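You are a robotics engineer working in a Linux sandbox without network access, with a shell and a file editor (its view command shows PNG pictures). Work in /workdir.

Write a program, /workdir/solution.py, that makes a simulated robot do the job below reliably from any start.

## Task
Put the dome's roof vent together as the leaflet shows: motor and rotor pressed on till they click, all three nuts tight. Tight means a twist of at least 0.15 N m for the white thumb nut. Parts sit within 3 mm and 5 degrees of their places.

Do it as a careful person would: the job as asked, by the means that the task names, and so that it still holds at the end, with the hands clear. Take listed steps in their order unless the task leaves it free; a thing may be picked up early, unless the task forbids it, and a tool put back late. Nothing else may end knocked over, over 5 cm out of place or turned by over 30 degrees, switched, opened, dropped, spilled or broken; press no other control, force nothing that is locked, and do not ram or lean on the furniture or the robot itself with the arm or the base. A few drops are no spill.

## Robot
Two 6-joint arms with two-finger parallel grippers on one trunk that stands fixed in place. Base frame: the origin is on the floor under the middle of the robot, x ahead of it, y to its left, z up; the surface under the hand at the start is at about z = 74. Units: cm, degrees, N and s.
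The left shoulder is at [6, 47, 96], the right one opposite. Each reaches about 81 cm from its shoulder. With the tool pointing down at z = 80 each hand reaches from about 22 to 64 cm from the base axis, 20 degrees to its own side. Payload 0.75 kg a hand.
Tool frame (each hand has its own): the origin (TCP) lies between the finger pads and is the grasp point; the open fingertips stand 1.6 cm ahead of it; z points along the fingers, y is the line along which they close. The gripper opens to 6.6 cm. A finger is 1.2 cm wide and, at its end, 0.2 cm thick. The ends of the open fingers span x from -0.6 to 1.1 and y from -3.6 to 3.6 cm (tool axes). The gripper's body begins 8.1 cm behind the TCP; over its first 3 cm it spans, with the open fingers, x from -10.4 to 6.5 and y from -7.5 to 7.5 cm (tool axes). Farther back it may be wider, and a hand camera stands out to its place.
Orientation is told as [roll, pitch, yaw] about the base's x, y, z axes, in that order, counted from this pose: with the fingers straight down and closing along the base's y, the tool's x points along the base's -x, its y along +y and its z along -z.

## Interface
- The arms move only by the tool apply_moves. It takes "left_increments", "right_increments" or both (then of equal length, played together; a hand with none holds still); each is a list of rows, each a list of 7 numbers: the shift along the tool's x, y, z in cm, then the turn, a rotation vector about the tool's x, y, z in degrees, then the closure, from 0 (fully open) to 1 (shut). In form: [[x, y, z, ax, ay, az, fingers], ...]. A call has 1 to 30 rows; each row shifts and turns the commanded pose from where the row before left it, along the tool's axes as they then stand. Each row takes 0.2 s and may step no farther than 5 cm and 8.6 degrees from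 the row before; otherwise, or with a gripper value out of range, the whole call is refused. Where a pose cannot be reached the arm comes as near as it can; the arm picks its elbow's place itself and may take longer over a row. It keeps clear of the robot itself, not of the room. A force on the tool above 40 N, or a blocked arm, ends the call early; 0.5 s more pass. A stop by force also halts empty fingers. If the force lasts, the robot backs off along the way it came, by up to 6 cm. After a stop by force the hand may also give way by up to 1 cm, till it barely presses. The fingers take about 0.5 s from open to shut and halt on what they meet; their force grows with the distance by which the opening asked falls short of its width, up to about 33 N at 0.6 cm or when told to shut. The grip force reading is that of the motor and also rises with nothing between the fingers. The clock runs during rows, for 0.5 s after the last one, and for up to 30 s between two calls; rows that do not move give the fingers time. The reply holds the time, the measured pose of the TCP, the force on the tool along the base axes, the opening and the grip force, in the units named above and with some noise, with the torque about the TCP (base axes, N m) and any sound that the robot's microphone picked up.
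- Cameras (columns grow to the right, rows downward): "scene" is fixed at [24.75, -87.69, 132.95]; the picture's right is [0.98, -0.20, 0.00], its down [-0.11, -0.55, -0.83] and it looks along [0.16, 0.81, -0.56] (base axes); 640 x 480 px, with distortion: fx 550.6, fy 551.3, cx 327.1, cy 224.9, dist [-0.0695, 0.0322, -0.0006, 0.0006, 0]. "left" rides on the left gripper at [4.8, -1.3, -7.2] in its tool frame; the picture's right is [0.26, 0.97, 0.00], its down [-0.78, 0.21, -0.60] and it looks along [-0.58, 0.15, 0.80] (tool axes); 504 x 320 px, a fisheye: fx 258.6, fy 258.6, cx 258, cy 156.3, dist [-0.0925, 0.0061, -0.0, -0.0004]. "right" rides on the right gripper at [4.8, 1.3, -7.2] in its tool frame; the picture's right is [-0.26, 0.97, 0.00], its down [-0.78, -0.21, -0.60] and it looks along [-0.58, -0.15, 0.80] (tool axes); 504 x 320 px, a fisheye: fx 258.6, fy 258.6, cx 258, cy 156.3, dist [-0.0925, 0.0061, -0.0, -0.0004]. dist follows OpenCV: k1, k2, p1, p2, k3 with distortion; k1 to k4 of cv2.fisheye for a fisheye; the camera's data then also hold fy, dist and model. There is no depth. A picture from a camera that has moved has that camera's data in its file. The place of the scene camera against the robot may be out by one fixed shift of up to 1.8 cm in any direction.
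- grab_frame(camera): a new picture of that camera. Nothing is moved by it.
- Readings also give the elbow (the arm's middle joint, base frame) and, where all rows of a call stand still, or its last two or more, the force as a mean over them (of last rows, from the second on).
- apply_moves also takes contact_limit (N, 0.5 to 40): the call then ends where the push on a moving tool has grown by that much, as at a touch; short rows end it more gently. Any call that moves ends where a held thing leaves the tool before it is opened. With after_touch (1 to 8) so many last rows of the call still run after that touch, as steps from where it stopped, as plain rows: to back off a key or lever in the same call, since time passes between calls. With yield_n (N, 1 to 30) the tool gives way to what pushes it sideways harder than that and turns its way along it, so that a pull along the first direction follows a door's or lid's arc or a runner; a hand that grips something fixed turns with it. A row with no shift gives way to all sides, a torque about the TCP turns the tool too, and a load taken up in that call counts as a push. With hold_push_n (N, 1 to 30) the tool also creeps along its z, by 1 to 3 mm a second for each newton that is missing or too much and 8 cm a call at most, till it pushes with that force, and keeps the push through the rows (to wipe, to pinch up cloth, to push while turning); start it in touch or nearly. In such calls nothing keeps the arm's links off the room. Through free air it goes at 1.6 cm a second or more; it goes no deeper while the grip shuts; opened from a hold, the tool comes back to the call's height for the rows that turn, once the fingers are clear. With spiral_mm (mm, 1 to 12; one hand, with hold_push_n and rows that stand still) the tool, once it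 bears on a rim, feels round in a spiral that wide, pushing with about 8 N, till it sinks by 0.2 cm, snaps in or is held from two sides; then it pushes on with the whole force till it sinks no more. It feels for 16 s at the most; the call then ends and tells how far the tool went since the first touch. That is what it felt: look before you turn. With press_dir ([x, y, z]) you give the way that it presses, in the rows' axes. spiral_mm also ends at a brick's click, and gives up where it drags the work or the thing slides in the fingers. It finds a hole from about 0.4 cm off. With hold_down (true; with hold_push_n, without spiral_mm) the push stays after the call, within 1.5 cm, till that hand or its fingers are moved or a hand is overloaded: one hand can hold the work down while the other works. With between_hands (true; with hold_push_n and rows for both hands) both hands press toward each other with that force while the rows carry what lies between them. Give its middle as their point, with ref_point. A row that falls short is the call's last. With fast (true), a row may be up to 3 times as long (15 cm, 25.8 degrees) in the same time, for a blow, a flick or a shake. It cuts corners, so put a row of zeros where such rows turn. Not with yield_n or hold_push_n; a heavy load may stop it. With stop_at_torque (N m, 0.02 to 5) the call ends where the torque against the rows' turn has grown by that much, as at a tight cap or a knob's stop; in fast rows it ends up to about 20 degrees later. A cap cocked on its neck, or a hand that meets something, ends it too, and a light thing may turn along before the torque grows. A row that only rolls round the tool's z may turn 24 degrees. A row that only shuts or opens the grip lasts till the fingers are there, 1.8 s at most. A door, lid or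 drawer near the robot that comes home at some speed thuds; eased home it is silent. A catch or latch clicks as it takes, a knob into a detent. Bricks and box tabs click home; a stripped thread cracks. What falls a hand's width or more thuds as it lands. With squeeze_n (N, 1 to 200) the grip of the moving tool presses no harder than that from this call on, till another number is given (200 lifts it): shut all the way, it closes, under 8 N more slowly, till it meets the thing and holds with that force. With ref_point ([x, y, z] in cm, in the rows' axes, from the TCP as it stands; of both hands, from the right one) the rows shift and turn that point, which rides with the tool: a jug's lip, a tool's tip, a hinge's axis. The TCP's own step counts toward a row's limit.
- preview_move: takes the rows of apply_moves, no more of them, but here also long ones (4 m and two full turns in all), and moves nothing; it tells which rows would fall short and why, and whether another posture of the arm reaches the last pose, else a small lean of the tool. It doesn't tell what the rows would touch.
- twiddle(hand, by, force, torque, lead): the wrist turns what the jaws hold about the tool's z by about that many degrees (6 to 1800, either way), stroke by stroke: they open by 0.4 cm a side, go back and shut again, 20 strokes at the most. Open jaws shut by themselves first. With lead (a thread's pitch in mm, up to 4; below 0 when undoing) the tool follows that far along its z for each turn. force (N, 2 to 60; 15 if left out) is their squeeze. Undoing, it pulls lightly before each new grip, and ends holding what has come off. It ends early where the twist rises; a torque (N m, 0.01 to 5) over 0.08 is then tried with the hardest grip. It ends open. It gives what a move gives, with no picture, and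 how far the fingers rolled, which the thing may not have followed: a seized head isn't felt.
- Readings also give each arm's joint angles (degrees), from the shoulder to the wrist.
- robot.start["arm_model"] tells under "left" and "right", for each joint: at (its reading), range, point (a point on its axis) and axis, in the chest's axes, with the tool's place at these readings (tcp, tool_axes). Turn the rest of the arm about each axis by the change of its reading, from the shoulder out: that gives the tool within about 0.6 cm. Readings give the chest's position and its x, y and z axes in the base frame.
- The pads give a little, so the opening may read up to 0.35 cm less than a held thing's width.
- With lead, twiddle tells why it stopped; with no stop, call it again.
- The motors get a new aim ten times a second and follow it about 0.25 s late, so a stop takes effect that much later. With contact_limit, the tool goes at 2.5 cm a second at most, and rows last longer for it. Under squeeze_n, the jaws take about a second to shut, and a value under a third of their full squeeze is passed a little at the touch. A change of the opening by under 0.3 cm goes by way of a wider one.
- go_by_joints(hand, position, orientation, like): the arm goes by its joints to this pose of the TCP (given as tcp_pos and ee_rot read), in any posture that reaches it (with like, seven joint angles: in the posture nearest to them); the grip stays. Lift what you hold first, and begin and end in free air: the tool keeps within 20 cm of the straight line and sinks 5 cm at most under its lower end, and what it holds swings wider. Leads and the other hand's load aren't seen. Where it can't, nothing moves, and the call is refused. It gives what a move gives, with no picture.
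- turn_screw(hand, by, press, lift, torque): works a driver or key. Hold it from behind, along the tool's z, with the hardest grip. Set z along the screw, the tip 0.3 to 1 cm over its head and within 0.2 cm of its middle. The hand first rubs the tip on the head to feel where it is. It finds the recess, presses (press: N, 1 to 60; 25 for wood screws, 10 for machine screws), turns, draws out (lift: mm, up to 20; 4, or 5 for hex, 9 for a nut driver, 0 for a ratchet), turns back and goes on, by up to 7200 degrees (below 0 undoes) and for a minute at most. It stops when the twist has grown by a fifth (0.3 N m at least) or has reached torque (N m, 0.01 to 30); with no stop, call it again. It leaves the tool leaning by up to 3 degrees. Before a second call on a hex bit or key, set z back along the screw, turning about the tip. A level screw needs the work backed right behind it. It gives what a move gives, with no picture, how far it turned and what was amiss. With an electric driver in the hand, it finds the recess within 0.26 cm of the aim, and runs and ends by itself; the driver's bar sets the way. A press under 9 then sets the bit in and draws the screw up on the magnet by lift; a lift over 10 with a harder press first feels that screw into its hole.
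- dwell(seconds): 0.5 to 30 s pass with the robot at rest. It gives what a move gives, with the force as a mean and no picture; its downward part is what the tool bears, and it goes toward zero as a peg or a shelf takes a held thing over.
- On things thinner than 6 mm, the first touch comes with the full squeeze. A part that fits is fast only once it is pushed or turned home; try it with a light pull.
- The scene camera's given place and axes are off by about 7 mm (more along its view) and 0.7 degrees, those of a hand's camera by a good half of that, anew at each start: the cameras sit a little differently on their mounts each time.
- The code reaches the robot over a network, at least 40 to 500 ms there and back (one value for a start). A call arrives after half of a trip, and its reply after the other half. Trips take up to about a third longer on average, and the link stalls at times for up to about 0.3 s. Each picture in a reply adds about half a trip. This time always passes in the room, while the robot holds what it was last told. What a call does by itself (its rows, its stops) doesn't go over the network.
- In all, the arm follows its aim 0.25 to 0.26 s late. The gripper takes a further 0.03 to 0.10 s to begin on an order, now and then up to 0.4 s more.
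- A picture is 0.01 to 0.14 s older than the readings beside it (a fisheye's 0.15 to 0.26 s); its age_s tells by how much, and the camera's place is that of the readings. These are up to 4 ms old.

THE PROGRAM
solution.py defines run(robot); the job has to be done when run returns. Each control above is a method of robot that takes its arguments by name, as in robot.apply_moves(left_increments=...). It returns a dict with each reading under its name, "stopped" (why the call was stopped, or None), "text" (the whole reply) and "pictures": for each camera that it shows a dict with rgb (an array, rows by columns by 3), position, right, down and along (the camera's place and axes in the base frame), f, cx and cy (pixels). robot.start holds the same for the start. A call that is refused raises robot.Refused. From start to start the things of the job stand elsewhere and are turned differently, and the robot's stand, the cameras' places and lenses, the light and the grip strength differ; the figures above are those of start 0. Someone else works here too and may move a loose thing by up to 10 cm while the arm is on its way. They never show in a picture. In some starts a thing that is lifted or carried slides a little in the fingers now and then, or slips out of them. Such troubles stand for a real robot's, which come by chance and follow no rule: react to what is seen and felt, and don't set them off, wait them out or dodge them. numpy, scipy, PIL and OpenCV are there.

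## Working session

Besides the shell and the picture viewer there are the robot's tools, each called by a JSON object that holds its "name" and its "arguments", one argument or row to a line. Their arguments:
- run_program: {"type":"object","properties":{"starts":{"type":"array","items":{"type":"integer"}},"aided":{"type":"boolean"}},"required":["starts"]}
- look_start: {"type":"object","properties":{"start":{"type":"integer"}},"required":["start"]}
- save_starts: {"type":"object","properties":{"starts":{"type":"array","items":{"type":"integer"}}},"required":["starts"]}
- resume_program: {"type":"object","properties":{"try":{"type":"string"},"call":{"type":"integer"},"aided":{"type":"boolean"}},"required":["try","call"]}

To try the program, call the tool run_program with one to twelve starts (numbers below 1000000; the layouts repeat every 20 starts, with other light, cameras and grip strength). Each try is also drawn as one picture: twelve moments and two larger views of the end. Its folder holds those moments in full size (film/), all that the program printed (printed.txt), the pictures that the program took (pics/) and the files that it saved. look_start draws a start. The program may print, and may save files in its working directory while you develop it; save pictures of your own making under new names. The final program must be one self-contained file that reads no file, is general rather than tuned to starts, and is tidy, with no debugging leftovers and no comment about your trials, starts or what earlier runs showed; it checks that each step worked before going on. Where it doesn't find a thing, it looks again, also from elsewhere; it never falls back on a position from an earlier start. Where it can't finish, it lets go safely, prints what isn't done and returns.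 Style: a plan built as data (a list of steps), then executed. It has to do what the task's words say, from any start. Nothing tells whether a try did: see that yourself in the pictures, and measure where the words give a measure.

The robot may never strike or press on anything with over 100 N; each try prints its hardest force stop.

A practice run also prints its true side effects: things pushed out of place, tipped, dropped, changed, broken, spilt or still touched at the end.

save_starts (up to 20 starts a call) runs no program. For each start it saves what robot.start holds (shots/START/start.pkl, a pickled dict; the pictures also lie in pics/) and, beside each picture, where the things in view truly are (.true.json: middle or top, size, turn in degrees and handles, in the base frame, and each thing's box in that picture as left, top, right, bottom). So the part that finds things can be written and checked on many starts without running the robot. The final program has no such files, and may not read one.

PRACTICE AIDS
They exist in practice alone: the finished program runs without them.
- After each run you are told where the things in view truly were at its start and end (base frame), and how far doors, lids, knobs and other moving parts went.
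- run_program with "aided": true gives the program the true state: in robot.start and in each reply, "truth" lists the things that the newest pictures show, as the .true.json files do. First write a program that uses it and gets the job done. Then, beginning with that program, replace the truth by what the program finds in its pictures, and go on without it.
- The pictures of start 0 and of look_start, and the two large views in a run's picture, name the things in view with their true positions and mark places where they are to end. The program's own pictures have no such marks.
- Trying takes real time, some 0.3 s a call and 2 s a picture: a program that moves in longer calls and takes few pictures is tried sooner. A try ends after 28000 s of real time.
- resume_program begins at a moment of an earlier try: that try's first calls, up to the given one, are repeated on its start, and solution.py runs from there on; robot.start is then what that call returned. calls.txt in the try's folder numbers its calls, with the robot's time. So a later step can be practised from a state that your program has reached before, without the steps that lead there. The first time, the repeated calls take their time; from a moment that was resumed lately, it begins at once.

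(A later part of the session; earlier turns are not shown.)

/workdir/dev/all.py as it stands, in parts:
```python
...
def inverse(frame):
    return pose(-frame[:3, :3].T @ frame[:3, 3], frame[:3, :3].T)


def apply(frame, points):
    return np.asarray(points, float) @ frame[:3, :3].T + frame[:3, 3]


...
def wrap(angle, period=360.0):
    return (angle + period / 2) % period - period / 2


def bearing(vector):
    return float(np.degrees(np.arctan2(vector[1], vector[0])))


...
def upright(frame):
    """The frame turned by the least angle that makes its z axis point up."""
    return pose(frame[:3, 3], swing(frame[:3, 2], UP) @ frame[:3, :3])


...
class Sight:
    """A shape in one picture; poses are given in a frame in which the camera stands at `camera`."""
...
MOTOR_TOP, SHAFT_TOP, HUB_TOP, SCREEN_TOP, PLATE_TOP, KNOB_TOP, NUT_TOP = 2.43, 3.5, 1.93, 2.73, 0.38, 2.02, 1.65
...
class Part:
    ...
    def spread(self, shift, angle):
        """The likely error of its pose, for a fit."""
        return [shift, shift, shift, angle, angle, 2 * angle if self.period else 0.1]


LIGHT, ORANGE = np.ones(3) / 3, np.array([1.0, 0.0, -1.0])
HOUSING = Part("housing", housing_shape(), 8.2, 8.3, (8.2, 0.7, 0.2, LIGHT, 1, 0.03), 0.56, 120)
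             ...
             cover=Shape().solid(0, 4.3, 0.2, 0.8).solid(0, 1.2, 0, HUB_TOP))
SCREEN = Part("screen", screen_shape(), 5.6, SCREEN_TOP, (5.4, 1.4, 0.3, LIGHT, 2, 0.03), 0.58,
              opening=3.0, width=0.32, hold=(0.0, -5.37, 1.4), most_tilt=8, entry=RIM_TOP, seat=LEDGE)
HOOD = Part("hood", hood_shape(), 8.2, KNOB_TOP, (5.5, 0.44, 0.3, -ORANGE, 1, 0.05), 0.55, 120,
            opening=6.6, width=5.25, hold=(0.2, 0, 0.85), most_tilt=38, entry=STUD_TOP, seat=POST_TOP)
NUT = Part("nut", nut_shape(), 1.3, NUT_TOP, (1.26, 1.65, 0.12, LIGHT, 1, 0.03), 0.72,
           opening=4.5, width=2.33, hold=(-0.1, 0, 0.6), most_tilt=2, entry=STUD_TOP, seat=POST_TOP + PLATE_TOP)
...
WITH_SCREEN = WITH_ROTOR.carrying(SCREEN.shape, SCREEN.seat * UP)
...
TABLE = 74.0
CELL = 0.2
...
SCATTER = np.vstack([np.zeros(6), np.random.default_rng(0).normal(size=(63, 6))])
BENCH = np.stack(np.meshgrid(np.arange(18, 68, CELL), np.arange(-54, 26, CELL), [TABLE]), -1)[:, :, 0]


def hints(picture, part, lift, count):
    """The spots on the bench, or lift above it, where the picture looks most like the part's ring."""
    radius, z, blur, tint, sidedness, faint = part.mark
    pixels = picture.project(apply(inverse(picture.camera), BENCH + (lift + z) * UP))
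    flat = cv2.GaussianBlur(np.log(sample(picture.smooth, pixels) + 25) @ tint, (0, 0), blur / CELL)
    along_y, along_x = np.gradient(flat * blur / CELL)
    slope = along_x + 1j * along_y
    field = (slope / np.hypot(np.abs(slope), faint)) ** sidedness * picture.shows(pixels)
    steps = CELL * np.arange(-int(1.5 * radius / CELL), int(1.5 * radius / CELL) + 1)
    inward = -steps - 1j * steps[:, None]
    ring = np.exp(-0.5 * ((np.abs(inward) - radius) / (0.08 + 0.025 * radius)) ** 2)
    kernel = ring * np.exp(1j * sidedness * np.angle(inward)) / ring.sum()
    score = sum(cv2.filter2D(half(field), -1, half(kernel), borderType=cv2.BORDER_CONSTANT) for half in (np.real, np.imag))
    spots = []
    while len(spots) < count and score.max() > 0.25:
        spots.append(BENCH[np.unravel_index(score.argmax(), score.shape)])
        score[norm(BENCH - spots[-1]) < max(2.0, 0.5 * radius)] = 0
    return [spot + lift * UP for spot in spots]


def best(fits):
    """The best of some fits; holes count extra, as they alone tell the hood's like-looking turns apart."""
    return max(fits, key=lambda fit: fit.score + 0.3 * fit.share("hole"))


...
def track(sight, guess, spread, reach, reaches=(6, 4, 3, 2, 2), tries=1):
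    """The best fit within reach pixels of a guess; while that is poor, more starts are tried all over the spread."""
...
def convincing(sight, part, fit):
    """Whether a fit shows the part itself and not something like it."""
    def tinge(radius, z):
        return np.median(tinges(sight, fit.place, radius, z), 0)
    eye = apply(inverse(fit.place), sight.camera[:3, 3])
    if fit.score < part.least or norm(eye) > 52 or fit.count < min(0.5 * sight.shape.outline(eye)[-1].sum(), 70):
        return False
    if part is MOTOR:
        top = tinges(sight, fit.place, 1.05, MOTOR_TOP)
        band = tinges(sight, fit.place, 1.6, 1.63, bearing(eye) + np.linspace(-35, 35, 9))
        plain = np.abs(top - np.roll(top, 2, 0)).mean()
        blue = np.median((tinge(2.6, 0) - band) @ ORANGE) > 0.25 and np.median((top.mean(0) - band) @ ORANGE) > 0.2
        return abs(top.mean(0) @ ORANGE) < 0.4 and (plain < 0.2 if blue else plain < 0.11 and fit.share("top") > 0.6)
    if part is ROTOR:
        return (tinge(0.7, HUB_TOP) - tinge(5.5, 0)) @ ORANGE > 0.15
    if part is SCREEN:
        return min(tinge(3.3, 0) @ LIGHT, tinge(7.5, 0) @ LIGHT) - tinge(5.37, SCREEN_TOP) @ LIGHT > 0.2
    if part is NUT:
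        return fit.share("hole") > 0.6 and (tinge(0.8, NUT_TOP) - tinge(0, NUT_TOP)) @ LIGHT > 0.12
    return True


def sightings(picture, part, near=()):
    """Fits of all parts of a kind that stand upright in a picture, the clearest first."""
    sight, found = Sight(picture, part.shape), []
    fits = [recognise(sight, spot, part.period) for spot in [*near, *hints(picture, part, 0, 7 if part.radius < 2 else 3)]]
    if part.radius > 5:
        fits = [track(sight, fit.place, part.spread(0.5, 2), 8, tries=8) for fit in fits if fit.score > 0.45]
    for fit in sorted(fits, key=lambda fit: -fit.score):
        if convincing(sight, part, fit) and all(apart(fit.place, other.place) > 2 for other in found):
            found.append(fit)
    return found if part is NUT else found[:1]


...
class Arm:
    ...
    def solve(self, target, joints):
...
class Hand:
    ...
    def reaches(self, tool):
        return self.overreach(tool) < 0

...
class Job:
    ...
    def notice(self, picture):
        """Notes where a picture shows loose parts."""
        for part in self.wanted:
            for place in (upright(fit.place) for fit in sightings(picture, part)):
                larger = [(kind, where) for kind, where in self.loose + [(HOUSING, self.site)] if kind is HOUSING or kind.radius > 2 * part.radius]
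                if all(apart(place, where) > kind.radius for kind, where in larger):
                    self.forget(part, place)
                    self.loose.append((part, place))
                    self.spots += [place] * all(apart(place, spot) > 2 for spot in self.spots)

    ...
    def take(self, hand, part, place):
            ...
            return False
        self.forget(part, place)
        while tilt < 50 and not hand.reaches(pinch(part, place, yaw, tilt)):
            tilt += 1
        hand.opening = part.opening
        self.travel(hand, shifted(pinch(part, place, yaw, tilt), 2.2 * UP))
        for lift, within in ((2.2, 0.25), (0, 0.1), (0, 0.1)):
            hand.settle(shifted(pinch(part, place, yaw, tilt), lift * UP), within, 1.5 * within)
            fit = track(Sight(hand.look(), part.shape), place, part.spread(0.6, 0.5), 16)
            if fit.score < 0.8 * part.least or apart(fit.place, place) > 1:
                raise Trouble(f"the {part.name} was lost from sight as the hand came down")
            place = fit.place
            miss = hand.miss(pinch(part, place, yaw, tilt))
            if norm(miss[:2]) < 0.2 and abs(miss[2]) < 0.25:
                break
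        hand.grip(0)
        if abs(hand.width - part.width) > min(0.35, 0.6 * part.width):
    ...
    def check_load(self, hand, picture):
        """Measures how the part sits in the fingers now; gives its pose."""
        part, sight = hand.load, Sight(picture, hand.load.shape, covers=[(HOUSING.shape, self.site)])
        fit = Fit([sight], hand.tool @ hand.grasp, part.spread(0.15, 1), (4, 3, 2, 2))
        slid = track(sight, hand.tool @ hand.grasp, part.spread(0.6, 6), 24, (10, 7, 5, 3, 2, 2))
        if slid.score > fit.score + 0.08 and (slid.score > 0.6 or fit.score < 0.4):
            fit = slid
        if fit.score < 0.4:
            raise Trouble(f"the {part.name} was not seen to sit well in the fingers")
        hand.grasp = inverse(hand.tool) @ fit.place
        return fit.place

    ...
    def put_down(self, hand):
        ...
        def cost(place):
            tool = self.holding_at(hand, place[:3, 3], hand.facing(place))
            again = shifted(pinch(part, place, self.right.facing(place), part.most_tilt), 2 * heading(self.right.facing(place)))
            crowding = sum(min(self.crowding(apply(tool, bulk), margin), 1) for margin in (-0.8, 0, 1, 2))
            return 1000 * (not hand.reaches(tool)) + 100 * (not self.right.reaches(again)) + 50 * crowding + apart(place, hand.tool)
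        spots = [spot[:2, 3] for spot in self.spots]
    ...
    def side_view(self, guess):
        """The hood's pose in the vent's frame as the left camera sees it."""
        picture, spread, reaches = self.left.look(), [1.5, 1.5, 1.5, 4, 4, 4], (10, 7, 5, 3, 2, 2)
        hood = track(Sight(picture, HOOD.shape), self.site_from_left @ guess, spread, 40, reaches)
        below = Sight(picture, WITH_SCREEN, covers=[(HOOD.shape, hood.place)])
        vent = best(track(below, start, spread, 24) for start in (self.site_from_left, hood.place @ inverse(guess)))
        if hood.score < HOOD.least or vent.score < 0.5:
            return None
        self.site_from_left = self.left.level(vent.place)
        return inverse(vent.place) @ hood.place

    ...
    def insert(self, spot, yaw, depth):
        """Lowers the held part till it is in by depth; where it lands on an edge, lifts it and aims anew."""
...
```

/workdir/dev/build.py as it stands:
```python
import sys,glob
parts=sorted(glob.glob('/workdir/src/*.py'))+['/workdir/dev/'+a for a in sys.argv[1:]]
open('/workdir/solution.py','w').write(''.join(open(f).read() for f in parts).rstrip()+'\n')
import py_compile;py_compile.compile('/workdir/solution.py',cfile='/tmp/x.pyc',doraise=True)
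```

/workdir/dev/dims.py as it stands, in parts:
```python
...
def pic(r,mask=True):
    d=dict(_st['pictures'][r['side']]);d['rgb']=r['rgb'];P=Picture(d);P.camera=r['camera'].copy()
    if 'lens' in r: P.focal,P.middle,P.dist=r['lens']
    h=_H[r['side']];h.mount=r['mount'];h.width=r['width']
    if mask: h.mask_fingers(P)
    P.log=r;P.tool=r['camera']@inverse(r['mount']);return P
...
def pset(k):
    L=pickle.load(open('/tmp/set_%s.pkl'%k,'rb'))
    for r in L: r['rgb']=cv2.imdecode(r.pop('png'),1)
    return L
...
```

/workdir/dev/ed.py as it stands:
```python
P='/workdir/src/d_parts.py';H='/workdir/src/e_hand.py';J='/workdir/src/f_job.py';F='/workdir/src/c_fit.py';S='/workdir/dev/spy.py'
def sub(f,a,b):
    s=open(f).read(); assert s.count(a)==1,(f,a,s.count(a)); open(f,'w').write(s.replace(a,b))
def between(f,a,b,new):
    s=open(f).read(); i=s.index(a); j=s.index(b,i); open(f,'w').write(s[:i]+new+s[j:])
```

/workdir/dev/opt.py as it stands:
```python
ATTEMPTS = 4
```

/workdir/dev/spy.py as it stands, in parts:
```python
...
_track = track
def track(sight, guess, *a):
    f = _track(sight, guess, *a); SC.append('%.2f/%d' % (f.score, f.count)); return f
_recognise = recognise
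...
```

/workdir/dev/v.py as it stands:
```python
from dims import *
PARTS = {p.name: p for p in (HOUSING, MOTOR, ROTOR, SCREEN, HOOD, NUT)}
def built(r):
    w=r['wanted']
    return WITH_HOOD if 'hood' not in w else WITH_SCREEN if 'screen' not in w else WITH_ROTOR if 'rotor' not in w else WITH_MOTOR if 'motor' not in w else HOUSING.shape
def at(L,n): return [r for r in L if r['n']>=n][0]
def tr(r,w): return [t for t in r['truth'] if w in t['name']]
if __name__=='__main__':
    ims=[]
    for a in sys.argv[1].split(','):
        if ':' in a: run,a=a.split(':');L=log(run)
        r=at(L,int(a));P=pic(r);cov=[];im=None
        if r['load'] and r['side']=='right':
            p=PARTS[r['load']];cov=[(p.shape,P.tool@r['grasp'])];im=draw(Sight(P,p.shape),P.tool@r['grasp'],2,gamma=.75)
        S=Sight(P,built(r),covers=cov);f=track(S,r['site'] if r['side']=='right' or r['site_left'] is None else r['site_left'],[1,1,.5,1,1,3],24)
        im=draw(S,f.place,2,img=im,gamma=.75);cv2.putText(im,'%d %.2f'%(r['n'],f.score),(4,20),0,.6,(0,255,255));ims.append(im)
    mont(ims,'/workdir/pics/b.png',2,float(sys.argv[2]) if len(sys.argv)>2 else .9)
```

```bash
cd /workdir && cat > /tmp/e.py <<'E'
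import sys; sys.path.insert(0,'/workdir/dev')
from ed import *
between(P,'        return min(tinge(3.3, 0)','    if part is NUT','''        wall = tinge(5.37, SCREEN_TOP / 2)
        return (tinge(7.5, 0) - wall) @ LIGHT > 0.03 and (tinge(3.3, 0) - wall) @ LIGHT > -0.1
''')
sub(P,'(5.4, 1.4, 0.3, LIGHT, 2, 0.03), 0.58','(5.4, 1.4, 0.3, LIGHT, 2, 0.03), 0.64')
sub(P,'''BENCH = np.stack(np.meshgrid(np.arange(18, 68, CELL), np.arange(-54, 26, CELL), [TABLE]), -1)[:, :, 0]
''','''BENCH = np.stack(np.meshgrid(np.arange(18, 68, CELL), np.arange(-54, 26, CELL), [TABLE]), -1)[:, :, 0]
WORKTOP = (BENCH[..., 0] < 60) & (BENCH[..., 1] > -48)  # the part of it in front of the leaflet and the other things
''')
sub(P,'''    spots = []
    while len(spots)''','''    score, spots = score * WORKTOP, []
    while len(spots)''')
sub(P,'7 if part.radius < 2 else 3','10 if part.radius < 2 else 3')
sub(J,'if kind is HOUSING or kind.radius > 2 * part.radius]','if kind.radius > part.radius + 2]')
sub(J,'''        hood = track(Sight(picture, HOOD.shape), self.site_from_left @ guess, spread, 40, reaches)
        below = Sight(picture, WITH_SCREEN, covers=[(HOOD.shape, hood.place)])
        vent = best(track(below, start, spread, 24) for start in (self.site_from_left, hood.place @ inverse(guess)))
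''','''        hood = track(Sight(picture, HOOD.shape), self.site_from_left @ guess, spread, 40, reaches, 24)
        below = Sight(picture, WITH_SCREEN, covers=[(HOOD.shape, hood.place)])
        vent = best(track(below, start, spread, 24, tries=4) for start in (self.site_from_left, hood.place @ inverse(guess)))
''')
sub(J,'[1.5, 1.5, 1.5, 4, 4, 4], (10','[1.5, 1.5, 1.5, 3, 3, 6], (10')
sub(J,'24, (10, 7, 5, 3, 2, 2))\n        if slid','24, (10, 7, 5, 3, 2, 2), 12 if part is SCREEN else 1)\n        if slid')
sub(J,'place, part.spread(0.6, 0.5), 16)','place, part.spread(0.6, 0.5), 16, tries=5)')
sub(S,'''def track(sight, guess, *a):
    f = _track(sight, guess, *a)''','''def track(sight, guess, *a, **k):
    f = _track(sight, guess, *a, **k)''')
E
python3 /tmp/e.py; cd dev; python3 t17.py screen motor; cat > t30.py <<'E'
from v import *
import multiprocessing as mp,time
D=pset('side')
def one(i):
    r=D[i];P=pic(r);guess=r['guess'];spread,reaches=[1.5, 1.5, 1.5, 3, 3, 6], (10, 7, 5, 3, 2, 2);t0=time.time()
    hood = track(Sight(P, HOOD.shape), r['site_left'] @ guess, spread, 40, reaches, 24)
    below = Sight(P, WITH_SCREEN, covers=[(HOOD.shape, hood.place)])
    vent = best(track(below, start, spread, 24, tries=4) for start in (r['site_left'], hood.place @ inverse(guess)))
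    rel=inverse(vent.place)@hood.place;a,b=tr(r,'hood'),tr(r,'housing')
    if not(a and b): return r['tag'],[hood.score,vent.score,9,9,9,9,0]
    e=upright(r['site'])[:3,:3]@apply(rel,[0,0,1.01])-(np.array(a[0]['centre'])-b[0]['centre']+[0,0,3.75])
    return r['tag'],[hood.score,vent.score,*e,wrap(bearing(rel[:3,0])-a[0]['yaw']+b[0]['yaw'],120),time.time()-t0]
with mp.Pool(2) as p: R=p.map(one,range(len(D)))
A=np.array([a for _,a in R]);bad=(np.abs(A[:,2:5]).max(1)>.25)|(np.abs(A[:,5])>2)|(A[:,:2].min(1)<.58)
print(np.percentile(A[~bad],[0,5,50,95,100],axis=0).round(2))
for (t,a),b in zip(R,bad):
    if b: print(t,np.round(a,2))
E
python3 t30.py
```

```text
screen 113 [0.65, 0.67, 0.7, 0.7, 0.7] 0.8 38
   miss 0 []
   false 3 [(0.66, '025_2/11', [54.0, 4.0, 73.0]), (0.68, '038_106/11', [50.0, 8.0, 73.0]), (0.67, '038_115/23', [50.0, 8.0, 73.0])]
motor 103 [0.63, 0.63, 0.63, 0.64, 0.64] 0.72 53
   miss 12 [(34, '024_0/3'), (34, '025_0/3'), (17, '026_44/23'), (20, '037_47/11'), (34, '037_58/3'), (33, '037_58/7'), (34, '038_100/3'), (34, '038_100/7'), (33, '038_101/3'), (34, '038_106/13'), (34, '038_106/19'), (16, '038_114/11')]
   false 3 [(0.86, '037_47/11', [32.0, -9.0, 74.0]), (0.61, '038_106/13', [57.0, -35.0, 74.0]), (0.73, '038_114/11', [28.0, -13.0, 74.0])]
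[[ 0.6   0.58 -0.15 -0.23 -0.1  -1.36  1.33]
 [ 0.63  0.63 -0.1  -0.18 -0.04 -0.95  1.37]
 [ 0.69  0.7  -0.03 -0.05  0.06 -0.23  1.47]
 [ 0.75  0.74  0.06  0.07  0.16  0.39  1.59]
 [ 0.77  0.78  0.11  0.18  0.23  1.91  2.04]]
037_53/261 [ 0.74  0.68 -0.1   0.16  0.34 -0.65  1.44]
038_101/207 [ 0.32  0.61 15.91  6.72  5.45 -2.19  1.47]
038_101/245 [ 0.4   0.62 20.28  2.43  3.51  1.34  1.52]
038_108/402 [ 0.59  0.68 -0.09  0.34  0.25  0.88  1.52]
038_109/579 [ 0.61  0.69  0.04 -0.14  0.03  3.36  1.56]
038_112/389 [ 0.63  0.72 -0.02 -0.09  0.06  2.54  1.49]
```

```bash
cd /workdir && cat > /tmp/e.py <<'E'
import sys; sys.path.insert(0,'/workdir/dev')
from ed import *
sub(J,'''            return 1000 * (not hand.reaches(tool)) + 100''','''            awkward = not hand.reaches(tool) or hand.arm.solve(tool, hand.joints)[4] < 25
            return 1000 * awkward + 100''')
E
python3 /tmp/e.py; python3 dev/build.py spy.py opt.py
```

```text
(no output)
```

{"name": "run_program", "arguments": {
  "starts": [101,111,115,105,123,124,127,133,136,137,138,139],
  "aided": true
}}

```text
start 101: the program ran to its end; ended at 326 s after 272 calls; force stops 0; side effects: none; picture: runs/040_start101/film.png
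truly, at the start (base frame, cm): vent housing middle [48.2, -14.2, 77.8], turned -90.0 degrees; insect screen middle [49.8, -37.2, 75.4], turned -58.0 degrees; solar hood middle [50.7, 5.8, 75.0], turned -90.0 degrees; fan motor middle [30.2, -18.9, 75.7], turned -105.0 degrees; fan rotor middle [34.1, -29.2, 75.0], turned -83.0 degrees; white thumb nut middle [27.8, -2.6, 74.8], turned -61.0 degrees; white thumb nut middle [28.6, -9.8, 74.8], turned -63.0 degrees; white thumb nut middle [36.7, -2.0, 74.8], turned -111.0 degrees; brass post middle [35.7, -59.2, 79.8], turned -90.0 degrees
truly, at the end (base frame, cm): vent housing middle [48.0, -14.2, 77.8], turned -91.0 degrees; insect screen middle [48.0, -14.2, 78.8], turned -45.0 degrees; solar hood middle [48.0, -14.1, 81.2], turned -91.0 degrees; white thumb nut middle [27.8, -2.6, 74.8], turned -61.0 degrees; white thumb nut middle [44.5, -20.0, 81.5], turned -22.0 degrees; white thumb nut middle [36.7, -2.0, 74.8], turned -111.0 degrees; vent leaflet middle [72.0, -31.2, 87.3], turned -90.0 degrees; green mosaic pane middle [54.7, -52.9, 79.4], turned 0.0 degrees; yellow mosaic pane middle [54.7, -56.5, 79.4], turned 0.0 degrees; brass post middle [40.7, -59.2, 79.8], turned -90.0 degrees; brass post middle [35.7, -59.2, 79.8], turned -90.0 degrees; purple mosaic pane middle [54.7, -60.1, 79.4], turned 0.0 degrees; dome door middle [33.8, 69.4, 100.2], turned to 0.0 degrees (shut 0.0, open 95.0); pane holder middle [54.7, -61.7, 74.9], turned -90.0 degrees; brass post middle [40.7, -64.2, 79.8], turned -90.0 degrees
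truly, parts that move: dome door turns from 0 (shut) to 95 (open) degrees: 0 at the start, 0 to 0 on the way, 0 at the end
.front(self.home) - bearing(STUDS[stud]), leeway)
    ~~~~~~~~~~~~~~~^^^^^^^^^^^^^^^^^^^^^^^^^^^^^^^^^^^^^^^^^^^^^^^^^^^^^^
  File "solution.py", line 1620, in wrapper
    if before: print('>', spy.n, spy.t, name, *map(short, a)); return fn(self, *a, **k)
                                                                      ~~^^^^^^^^^^^^^^^
  File "solution.py", line 1477, in place_vent
    self.make_room_for(hand)
    ~~~~~~~~~~~~~~~~~~^^^^^^
  File "solution.py", line 930, in make_room_for
    self.rest(self.left if hand is self.right else self.right)
    ~~~~~~~~~^^^^^^^^^^^^^^^^^^^^^^^^^^^^^^^^^^^^^^^^^^^^^^^^^
  File "solution.py", line 927, in rest
    self.travel(hand, station(*RESTS[hand.side]))
    ~~~~~~~~~~~^^^^^^^^^^^^^^^^^^^^^^^^^^^^^^^^^^
  File "solution.py", line 923, in travel
    hand.anchor()
    ~~~~~~~~~~~^^
  File "solution.py", line 763, in anchor
    reply = self.call("go_by_joints", hand=self.side, position=position, orientation=orientation, like=self.angles)
  File "solution.py", line 748, in call
    reply = getattr(self.robot, control)(**arguments)
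  File "solution.py", line 1580, in call
    print(self.n, r['t'], '/'.join(st), s[0], *['%s=%s' % (a[-4:], len(b) if 'incr' in a else np.round(b, 2)) for a, b in k.items()], r[s + '_tcp_pos'], r[s + '_ee_rot'], 'F', r[s + '_ft_force'], 'T', r[s + '_torque'], 'w', r[s + '_width'], r[s + '_gripper_force'], extra or '', file=self.f, flush=True)
                                                                                              ~~~~~~~~^^^^^^
    return _wrapfunc(a, 'round', decimals=decimals, out=out)
    return _wrapit(obj, method, *args, **kwds)
    result = getattr(arr, method)(*args, **kwds)
numpy._core._exceptions._UFuncNoLoopError: ufunc 'multiply' did not contain a loop with signature matching types (dtype('<U4'), dtype('float64')) -> None
Traceback (most recent call last):
numpy._core._exceptions._UFuncNoLoopError: ufunc 'multiply' did not contain a loop with signature matching types (dtype('<U4'), dt
 real 581 cpu 30

start 111: the program ran to its end; ended at 863 s after 630 calls; force stops 0; side effects: none; picture: runs/040_start111/film.png
truly, at the start (base frame, cm): vent housing middle [49.2, -13.1, 77.8], turned -90.0 degrees; insect screen middle [50.4, -36.2, 75.4], turned -82.0 degrees; solar hood middle [50.7, 5.8, 75.0], turned -90.0 degrees; fan motor middle [29.4, -21.7, 75.7], turned -56.0 degrees; fan rotor middle [34.0, -30.4, 75.0], turned -87.0 degrees; white thumb nut middle [32.7, 9.7, 74.8], turned -98.0 degrees; white thumb nut middle [28.4, 0.5, 74.8], turned -92.0 degrees; white thumb nut middle [38.4, -2.9, 74.8], turned -113.0 degrees; brass post middle [35.7, -59.2, 79.8], turned -90.0 degrees; brass post middle [40.7, -59.2, 79.8], turned -90.0 degrees; green mosaic pane middle [54.7, -52.9, 79.4], turned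 0.0 degrees; yellow mosaic pane middle [54.7, -56.5, 79.4], turned 0.0 degrees; brass post middle [35.7, -64.2, 79.8], turned -90.0 degrees; brass post middle [40.7, -64.2, 79.8], turned -90.0 degrees; vent leaflet middle [72.0, -31.2, 87.3], turned -90.0 degrees; purple mosaic pane middle [54.7, -60.1, 79.4], turned 0.0 degrees
truly, at the end (base frame, cm): vent housing middle [49.0, -12.4, 77.8], turned -88.0 degrees; insect screen middle [49.0, -12.5, 78.8], turned -68.0 degrees; solar hood middle [49.1, -12.4, 81.2], turned -88.0 degrees; white thumb nut middle [45.3, -6.7, 81.5], turned 172.0 degrees; white thumb nut middle [45.8, -18.4, 81.5], turned -37.0 degrees; white thumb nut middle [55.8, -12.1, 81.5], turned 62.0 degrees; brass post middle [35.7, -59.2, 79.8], turned -90.0 degrees; brass post middle [40.7, -59.2, 79.8], turned -90.0 degrees; brass post middle [35.7, -64.2, 79.8], turned -90.0 degrees; brass post middle [40.7, -64.2, 79.8], turned -90.0 degrees; green mosaic pane middle [54.7, -52.9, 79.4], turned 0.0 degrees; yellow mosaic pane middle [54.7, -56.5, 79.4], turned 0.0 degrees; post holder middle [38.2, -64.2, 74.9], turned -90.0 degrees; brass post middle [35.7, -69.2, 79.8], turned -90.0 degrees; purple mosaic pane middle [54.7, -60.1, 79.4], turned 0.0 degrees; brass post middle [40.7, -69.2, 79.8], turned -90.0 degrees
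truly, parts that move: dome door turns from 0 (shut) to 95 (open) degrees: 0 at the start, 0 to 0 on the way, 0 at the end
The vent is put together.
 real 1669 cpu 53

start 115: the program ran to its end; ended at 39 s after 24 calls; force stops 0; side effects: none; picture: runs/040_start115/film.png
truly, at the start (base frame, cm): vent housing middle [48.2, -14.2, 77.8], turned -90.0 degrees; insect screen middle [52.4, -35.4, 75.4], turned -89.0 degrees; solar hood middle [50.7, 5.8, 75.0], turned -90.0 degrees; fan motor middle [28.9, -17.8, 75.7], turned -101.0 degrees; fan rotor middle [36.1, -29.7, 75.0], turned -118.0 degrees; white thumb nut middle [31.7, 8.9, 74.8], turned -71.0 degrees; white thumb nut middle [29.6, -2.4, 74.8], turned -94.0 degrees; white thumb nut middle [37.2, -2.0, 74.8], turned -69.0 degrees
truly, at the end (base frame, cm): vent housing middle [48.2, -14.2, 77.8], turned -90.0 degrees; insect screen middle [52.4, -35.4, 75.4], turned -89.0 degrees; solar hood middle [50.7, 5.8, 75.0], turned -90.0 degrees; fan motor middle [28.1, -16.2, 75.7], turned -100.0 degrees; fan rotor middle [36.1, -29.7, 75.0], turned -118.0 degrees; white thumb nut middle [31.7, 8.9, 74.8], turned -71.0 degrees; white thumb nut middle [29.6, -2.4, 74.8], turned -94.0 degrees; white thumb nut middle [37.2, -2.0, 74.8], turned -69.0 degrees; vent leaflet middle [72.0, -31.2, 87.3], turned -90.0 degrees; green mosaic pane middle [54.7, -52.9, 79.4], turned 0.0 degrees; dome door middle [33.8, 69.4, 100.2], turned to 0.0 degrees (shut 0.0, open 95.0); yellow mosaic pane middle [54.7, -56.5, 79.4], turned 0.0 degrees
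truly, parts that move: dome door turns from 0 (shut) to 95 (open) degrees: 0 at the start, 0 to 0 on the way, 0 at the end
olution.py", line 1555, in run
    if not carry_out(job, *step):
           ~~~~~~~~~^^^^^^^^^^^^
  File "solution.py", line 1661, in carry_out
    return _carry(job, name, *a)
  File "solution.py", line 1544, in carry_out
    job.find_vent()
    ~~~~~~~~~~~~~^^
  File "solution.py", line 960, in find_vent
    if self.site is not None and (self.overlook() or (self.brought is HOOD and not self.topped)):
                                  ~~~~~~~~~~~~~^^
  File "solution.py", line 1623, in wrapper
    r = fn(self, *a, **k); return r
  File "solution.py", line 994, in overlook
    self.travel(hand, next(filter(hand.reaches, above)))
    ~~~~~~~~~~~^^^^^^^^^^^^^^^^^^^^^^^^^^^^^^^^^^^^^^^^^
  File "solution.py", line 923, in travel
    hand.anchor()
    ~~~~~~~~~~~^^
  File "solution.py", line 763, in anchor
    reply = self.call("go_by_joints", hand=self.side, position=position, orientation=orientation, like=self.angles)
  File "solution.py", line 748, in call
    reply = getattr(self.robot, control)(**arguments)
  File "solution.py", line 1580, in call
    print(self.n, r['t'], '/'.join(st), s[0], *['%s=%s' % (a[-4:], len(b) if 'incr' in a else np.round(b, 2)) for a, b in k.items()], r[s + '_tcp_pos'], r[s + '_ee_rot'], 'F', r[s + '_ft_force'], 'T', r[s + '_torque'], 'w', r[s + '_width'], r[s + '_gripper_force'], extra or '', file=self.f, flush=True)
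                                                                                              ~~~~~~~~^^^^^^
    return _wrapfunc(a, 'round', decimals=decimals, out=out)
    return _wrapit(obj, method, *args, **kwds)
    result = getattr(arr, method)(*args, **kwds)
numpy._core._exceptions._UFuncNoLoopError: ufunc 'multiply' did not contain a loop with signature matching types (dtype('<U5'), dtype('float64')) -> None
press the motor into its cup till it clicks: the motor left the fingers
Traceback (most recent call last):
numpy._core._exceptions._UFuncNoLoopError: ufunc 'multiply' did not contain a loop with signature matching types (dtype('<U5'), dt
 real 59 cpu 6

start 105: the program ran to its end; ended at 474 s after 310 calls; force stops 0; side effects: none; picture: runs/040_start105/film.png
truly, at the start (base frame, cm): vent housing middle [48.2, -14.2, 77.8], turned -90.0 degrees; insect screen middle [49.5, -37.4, 75.4], turned -85.0 degrees; solar hood middle [50.7, 5.8, 75.0], turned -90.0 degrees; fan motor middle [32.5, -20.8, 75.7], turned -87.0 degrees; fan rotor middle [36.7, -31.1, 75.0], turned -90.0 degrees; white thumb nut middle [34.9, 10.4, 74.8], turned -89.0 degrees; white thumb nut middle [33.9, 1.8, 74.8], turned -63.0 degrees; white thumb nut middle [36.0, -4.2, 74.8], turned -86.0 degrees; brass post middle [40.7, -59.2, 79.8], turned -90.0 degrees; green mosaic pane middle [54.7, -52.9, 79.4], turned 0.0 degrees; brass post middle [35.7, -59.2, 79.8], turned -90.0 degrees; yellow mosaic pane middle [54.7, -56.5, 79.4], turned 0.0 degrees; brass post middle [40.7, -64.2, 79.8], turned -90.0 degrees; brass post middle [35.7, -64.2, 79.8], turned -90.0 degrees; purple mosaic pane middle [54.7, -60.1, 79.4], turned 0.0 degrees; vent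 leaflet middle [72.0, -31.2, 87.3], turned -90.0 degrees
truly, at the end (base frame, cm): vent housing middle [48.1, -13.9, 77.8], turned -92.0 degrees; insect screen middle [48.1, -13.8, 78.8], turned -71.0 degrees; solar hood middle [48.1, -13.8, 81.2], turned -92.0 degrees; white thumb nut middle [34.9, 10.4, 74.8], turned -89.0 degrees; white thumb nut middle [33.9, 1.8, 74.8], turned -63.0 degrees; white thumb nut middle [44.4, -19.6, 81.5], turned -14.0 degrees; vent leaflet middle [72.0, -31.2, 87.3], turned -90.0 degrees; green mosaic pane middle [54.7, -52.9, 79.4], turned 0.0 degrees; yellow mosaic pane middle [54.7, -56.5, 79.4], turned 0.0 degrees; brass post middle [40.7, -59.2, 79.8], turned -90.0 degrees; brass post middle [35.7, -59.2, 79.8], turned -90.0 degrees; dome door middle [33.8, 69.4, 100.2], turned to 0.0 degrees (shut 0.0, open 95.0); purple mosaic pane middle [54.7, -60.1, 79.4], turned 0.0 degrees; pane holder middle [54.7, -61.7, 74.9], turned -90.0 degrees
truly, parts that move: dome door turns from 0 (shut) to 95 (open) degrees: 0 at the start, 0 to 0 on the way, 0 at the end
^^^^^^^^^^^^^^^^^^^^^^^^
  File "solution.py", line 1620, in wrapper
    if before: print('>', spy.n, spy.t, name, *map(short, a)); return fn(self, *a, **k)
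                                                                      ~~^^^^^^^^^^^^^^^
  File "solution.py", line 1477, in place_vent
    self.make_room_for(hand)
    ~~~~~~~~~~~~~~~~~~^^^^^^
  File "solution.py", line 930, in make_room_for
    self.rest(self.left if hand is self.right else self.right)
    ~~~~~~~~~^^^^^^^^^^^^^^^^^^^^^^^^^^^^^^^^^^^^^^^^^^^^^^^^^
  File "solution.py", line 927, in rest
    self.travel(hand, station(*RESTS[hand.side]))
    ~~~~~~~~~~~^^^^^^^^^^^^^^^^^^^^^^^^^^^^^^^^^^
  File "solution.py", line 923, in travel
    hand.anchor()
    ~~~~~~~~~~~^^
  File "solution.py", line 763, in anchor
    reply = self.call("go_by_joints", hand=self.side, position=position, orientation=orientation, like=self.angles)
  File "solution.py", line 748, in call
    reply = getattr(self.robot, control)(**arguments)
  File "solution.py", line 1580, in call
    print(self.n, r['t'], '/'.join(st), s[0], *['%s=%s' % (a[-4:], len(b) if 'incr' in a else np.round(b, 2)) for a, b in k.items()], r[s + '_tcp_pos'], r[s + '_ee_rot'], 'F', r[s + '_ft_force'], 'T', r[s + '_torque'], 'w', r[s + '_width'], r[s + '_gripper_force'], extra or '', file=self.f, flush=True)
                                                                                              ~~~~~~~~^^^^^^
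    return _wrapfunc(a, 'round', decimals=decimals, out=out)
    return _wrapit(obj, method, *args, **kwds)
    result = getattr(arr, method)(*args, **kwds)
numpy._core._exceptions._UFuncNoLoopError: ufunc 'multiply' did not contain a loop with signature matching types (dtype('<U4'), dtype('float64')) -> None
press the rotor onto the shaft till it clicks: the rotor was lost from sight as the hand came down
Traceback (most recent call last):
numpy._core._exceptions._UFuncNoLoopError: ufunc 'multiply' did not contain a loop with signature matching types (dtype('<U4'), dt
 real 778 cpu 50

start 123: the program ran to its end; ended at 885 s after 654 calls; force stops 0; side effects: none; picture: runs/040_start123/film.png
truly, at the start (base frame, cm): vent housing middle [48.2, -14.2, 77.8], turned -90.0 degrees; insect screen middle [49.8, -35.3, 75.4], turned -97.0 degrees; solar hood middle [50.7, 5.8, 75.0], turned -90.0 degrees; fan motor middle [28.9, -12.6, 75.7], turned -125.0 degrees; fan rotor middle [35.0, -31.6, 75.0], turned -82.0 degrees; white thumb nut middle [33.3, 9.0, 74.8], turned -103.0 degrees; white thumb nut middle [28.3, -0.9, 74.8], turned -76.0 degrees; white thumb nut middle [35.1, -1.1, 74.8], turned -124.0 degrees; green mosaic pane middle [54.7, -52.9, 79.4], turned 0.0 degrees; brass post middle [40.7, -59.2, 79.8], turned -90.0 degrees; brass post middle [35.7, -59.2, 79.8], turned -90.0 degrees; yellow mosaic pane middle [54.7, -56.5, 79.4], turned 0.0 degrees; vent leaflet middle [72.0, -31.2, 87.3], turned -90.0 degrees; brass post middle [40.7, -64.2, 79.8], turned -90.0 degrees; brass post middle [35.7, -64.2, 79.8], turned -90.0 degrees; purple mosaic pane middle [54.7, -60.1, 79.4], turned 0.0 degrees
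truly, at the end (base frame, cm): vent housing middle [48.3, -13.3, 77.8], turned 51.0 degrees; insect screen middle [48.3, -13.3, 78.8], turned 54.0 degrees; solar hood middle [48.3, -13.3, 81.2], turned 51.0 degrees; white thumb nut middle [47.2, -20.0, 81.5], turned -48.0 degrees; white thumb nut middle [54.6, -10.9, 81.5], turned 98.0 degrees; white thumb nut middle [43.0, -9.0, 81.5], turned 130.0 degrees; vent leaflet middle [72.0, -31.2, 87.3], turned -90.0 degrees; green mosaic pane middle [54.7, -52.9, 79.4], turned 0.0 degrees; dome door middle [33.8, 69.4, 100.2], turned to 0.0 degrees (shut 0.0, open 95.0); yellow mosaic pane middle [54.7, -56.5, 79.4], turned 0.0 degrees
truly, parts that move: dome door turns from 0 (shut) to 95 (open) degrees: 0 at the start, 0 to 0 on the way, 0 at the end
^^^^^^^
  File "solution.py", line 1661, in carry_out
    return _carry(job, name, *a)
  File "solution.py", line 1545, in carry_out
    action(job, *arguments)
    ~~~~~~^^^^^^^^^^^^^^^^^
  File "solution.py", line 1461, in restore
    self.place_vent(bearing(self.home[:3, 0]), 0.7)
    ~~~~~~~~~~~~~~~^^^^^^^^^^^^^^^^^^^^^^^^^^^^^^^^
  File "solution.py", line 1620, in wrapper
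    if before: print('>', spy.n, spy.t, name, *map(short, a)); return fn(self, *a, **k)
                                                                      ~~^^^^^^^^^^^^^^^
  File "solution.py", line 1481, in place_vent
    self.travel(hand, knob(3))
    ~~~~~~~~~~~^^^^^^^^^^^^^^^
  File "solution.py", line 923, in travel
    hand.anchor()
    ~~~~~~~~~~~^^
  File "solution.py", line 763, in anchor
    reply = self.call("go_by_joints", hand=self.side, position=position, orientation=orientation, like=self.angles)
  File "solution.py", line 748, in call
    reply = getattr(self.robot, control)(**arguments)
  File "solution.py", line 1580, in call
    print(self.n, r['t'], '/'.join(st), s[0], *['%s=%s' % (a[-4:], len(b) if 'incr' in a else np.round(b, 2)) for a, b in k.items()], r[s + '_tcp_pos'], r[s + '_ee_rot'], 'F', r[s + '_ft_force'], 'T', r[s + '_torque'], 'w', r[s + '_width'], r[s + '_gripper_force'], extra or '', file=self.f, flush=True)
                                                                                              ~~~~~~~~^^^^^^
    return _wrapfunc(a, 'round', decimals=decimals, out=out)
    return _wrapit(obj, method, *args, **kwds)
    result = getattr(arr, method)(*args, **kwds)
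numpy._core._exceptions._UFuncNoLoopError: ufunc 'multiply' did not contain a loop with signature matching types (dtype('<U5'), dtype('float64')) -> None
press the motor into its cup till it clicks: the motor was lost from sight as the hand came down
Traceback (most recent call last):
numpy._core._exceptions._UFuncNoLoopError: ufunc 'multiply' did not contain a loop with signature matching types (dtype('<U5'), dt
 real 1620 cpu 40

start 124: the program ran to its end; ended at 322 s after 263 calls; force stops 0; side effects: none; picture: runs/040_start124/film.png
truly, at the start (base frame, cm): vent housing middle [48.2, -14.2, 77.8], turned -90.0 degrees; insect screen middle [52.7, -33.6, 75.4], turned -91.0 degrees; solar hood middle [50.7, 5.8, 75.0], turned -90.0 degrees; fan motor middle [28.0, -18.3, 75.7], turned -65.0 degrees; fan rotor middle [34.7, -35.8, 75.0], turned -119.0 degrees; white thumb nut middle [39.8, -1.0, 74.8], turned -95.0 degrees; white thumb nut middle [32.0, 1.0, 74.8], turned -80.0 degrees; white thumb nut middle [31.4, -5.7, 74.8], turned -67.0 degrees; brass post middle [40.7, -59.2, 79.8], turned -90.0 degrees; brass post middle [35.7, -59.2, 79.8], turned -90.0 degrees; green mosaic pane middle [54.7, -52.9, 79.4], turned 0.0 degrees; yellow mosaic pane middle [54.7, -56.5, 79.4], turned 0.0 degrees; brass post middle [40.7, -64.2, 79.8], turned -90.0 degrees; brass post middle [35.7, -64.2, 79.8], turned -90.0 degrees; purple mosaic pane middle [54.7, -60.1, 79.4], turned 0.0 degrees; vent leaflet middle [72.0, -31.2, 87.3], turned -90.0 degrees
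truly, at the end (base frame, cm): vent housing middle [48.1, -15.3, 77.8], turned -87.0 degrees; insect screen middle [48.2, -15.3, 78.8], turned -76.0 degrees; solar hood middle [48.1, -15.4, 81.2], turned -86.0 degrees; white thumb nut middle [39.8, -1.0, 74.8], turned -95.0 degrees; white thumb nut middle [32.0, 1.0, 74.8], turned -80.0 degrees; white thumb nut middle [45.1, -21.4, 81.5], turned -27.0 degrees; vent leaflet middle [72.0, -31.2, 87.3], turned -90.0 degrees; green mosaic pane middle [54.7, -52.9, 79.4], turned 0.0 degrees; yellow mosaic pane middle [54.7, -56.5, 79.4], turned 0.0 degrees; brass post middle [40.7, -59.2, 79.8], turned -90.0 degrees; brass post middle [35.7, -59.2, 79.8], turned -90.0 degrees; purple mosaic pane middle [54.7, -60.1, 79.4], turned 0.0 degrees; dome door middle [33.8, 69.4, 100.2], turned to 0.0 degrees (shut 0.0, open 95.0); pane holder middle [54.7, -61.7, 74.9], turned -90.0 degrees; brass post middle [40.7, -64.2, 79.8], turned -90.0 degrees; purple mosaic pane middle [54.7, -63.7, 79.4], turned 0.0 degrees
truly, parts that move: dome door turns from 0 (shut) to 95 (open) degrees: 0 at the start, 0 to 0 on the way, 0 at the end
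.front(self.home) - bearing(STUDS[stud]), leeway)
    ~~~~~~~~~~~~~~~^^^^^^^^^^^^^^^^^^^^^^^^^^^^^^^^^^^^^^^^^^^^^^^^^^^^^^
  File "solution.py", line 1620, in wrapper
    if before: print('>', spy.n, spy.t, name, *map(short, a)); return fn(self, *a, **k)
                                                                      ~~^^^^^^^^^^^^^^^
  File "solution.py", line 1477, in place_vent
    self.make_room_for(hand)
    ~~~~~~~~~~~~~~~~~~^^^^^^
  File "solution.py", line 930, in make_room_for
    self.rest(self.left if hand is self.right else self.right)
    ~~~~~~~~~^^^^^^^^^^^^^^^^^^^^^^^^^^^^^^^^^^^^^^^^^^^^^^^^^
  File "solution.py", line 927, in rest
    self.travel(hand, station(*RESTS[hand.side]))
    ~~~~~~~~~~~^^^^^^^^^^^^^^^^^^^^^^^^^^^^^^^^^^
  File "solution.py", line 923, in travel
    hand.anchor()
    ~~~~~~~~~~~^^
  File "solution.py", line 763, in anchor
    reply = self.call("go_by_joints", hand=self.side, position=position, orientation=orientation, like=self.angles)
  File "solution.py", line 748, in call
    reply = getattr(self.robot, control)(**arguments)
  File "solution.py", line 1580, in call
    print(self.n, r['t'], '/'.join(st), s[0], *['%s=%s' % (a[-4:], len(b) if 'incr' in a else np.round(b, 2)) for a, b in k.items()], r[s + '_tcp_pos'], r[s + '_ee_rot'], 'F', r[s + '_ft_force'], 'T', r[s + '_torque'], 'w', r[s + '_width'], r[s + '_gripper_force'], extra or '', file=self.f, flush=True)
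                                                                                              ~~~~~~~~^^^^^^
    return _wrapfunc(a, 'round', decimals=decimals, out=out)
    return _wrapit(obj, method, *args, **kwds)
    result = getattr(arr, method)(*args, **kwds)
numpy._core._exceptions._UFuncNoLoopError: ufunc 'multiply' did not contain a loop with signature matching types (dtype('<U4'), dtype('float64')) -> None
Traceback (most recent call last):
numpy._core._exceptions._UFuncNoLoopError: ufunc 'multiply' did not contain a loop with signature matching types (dtype('<U4'), dt
 real 568 cpu 24

start 127: the program ran to its end; ended at 318 s after 262 calls; force stops 0; side effects: none; picture: runs/040_start127/film.png
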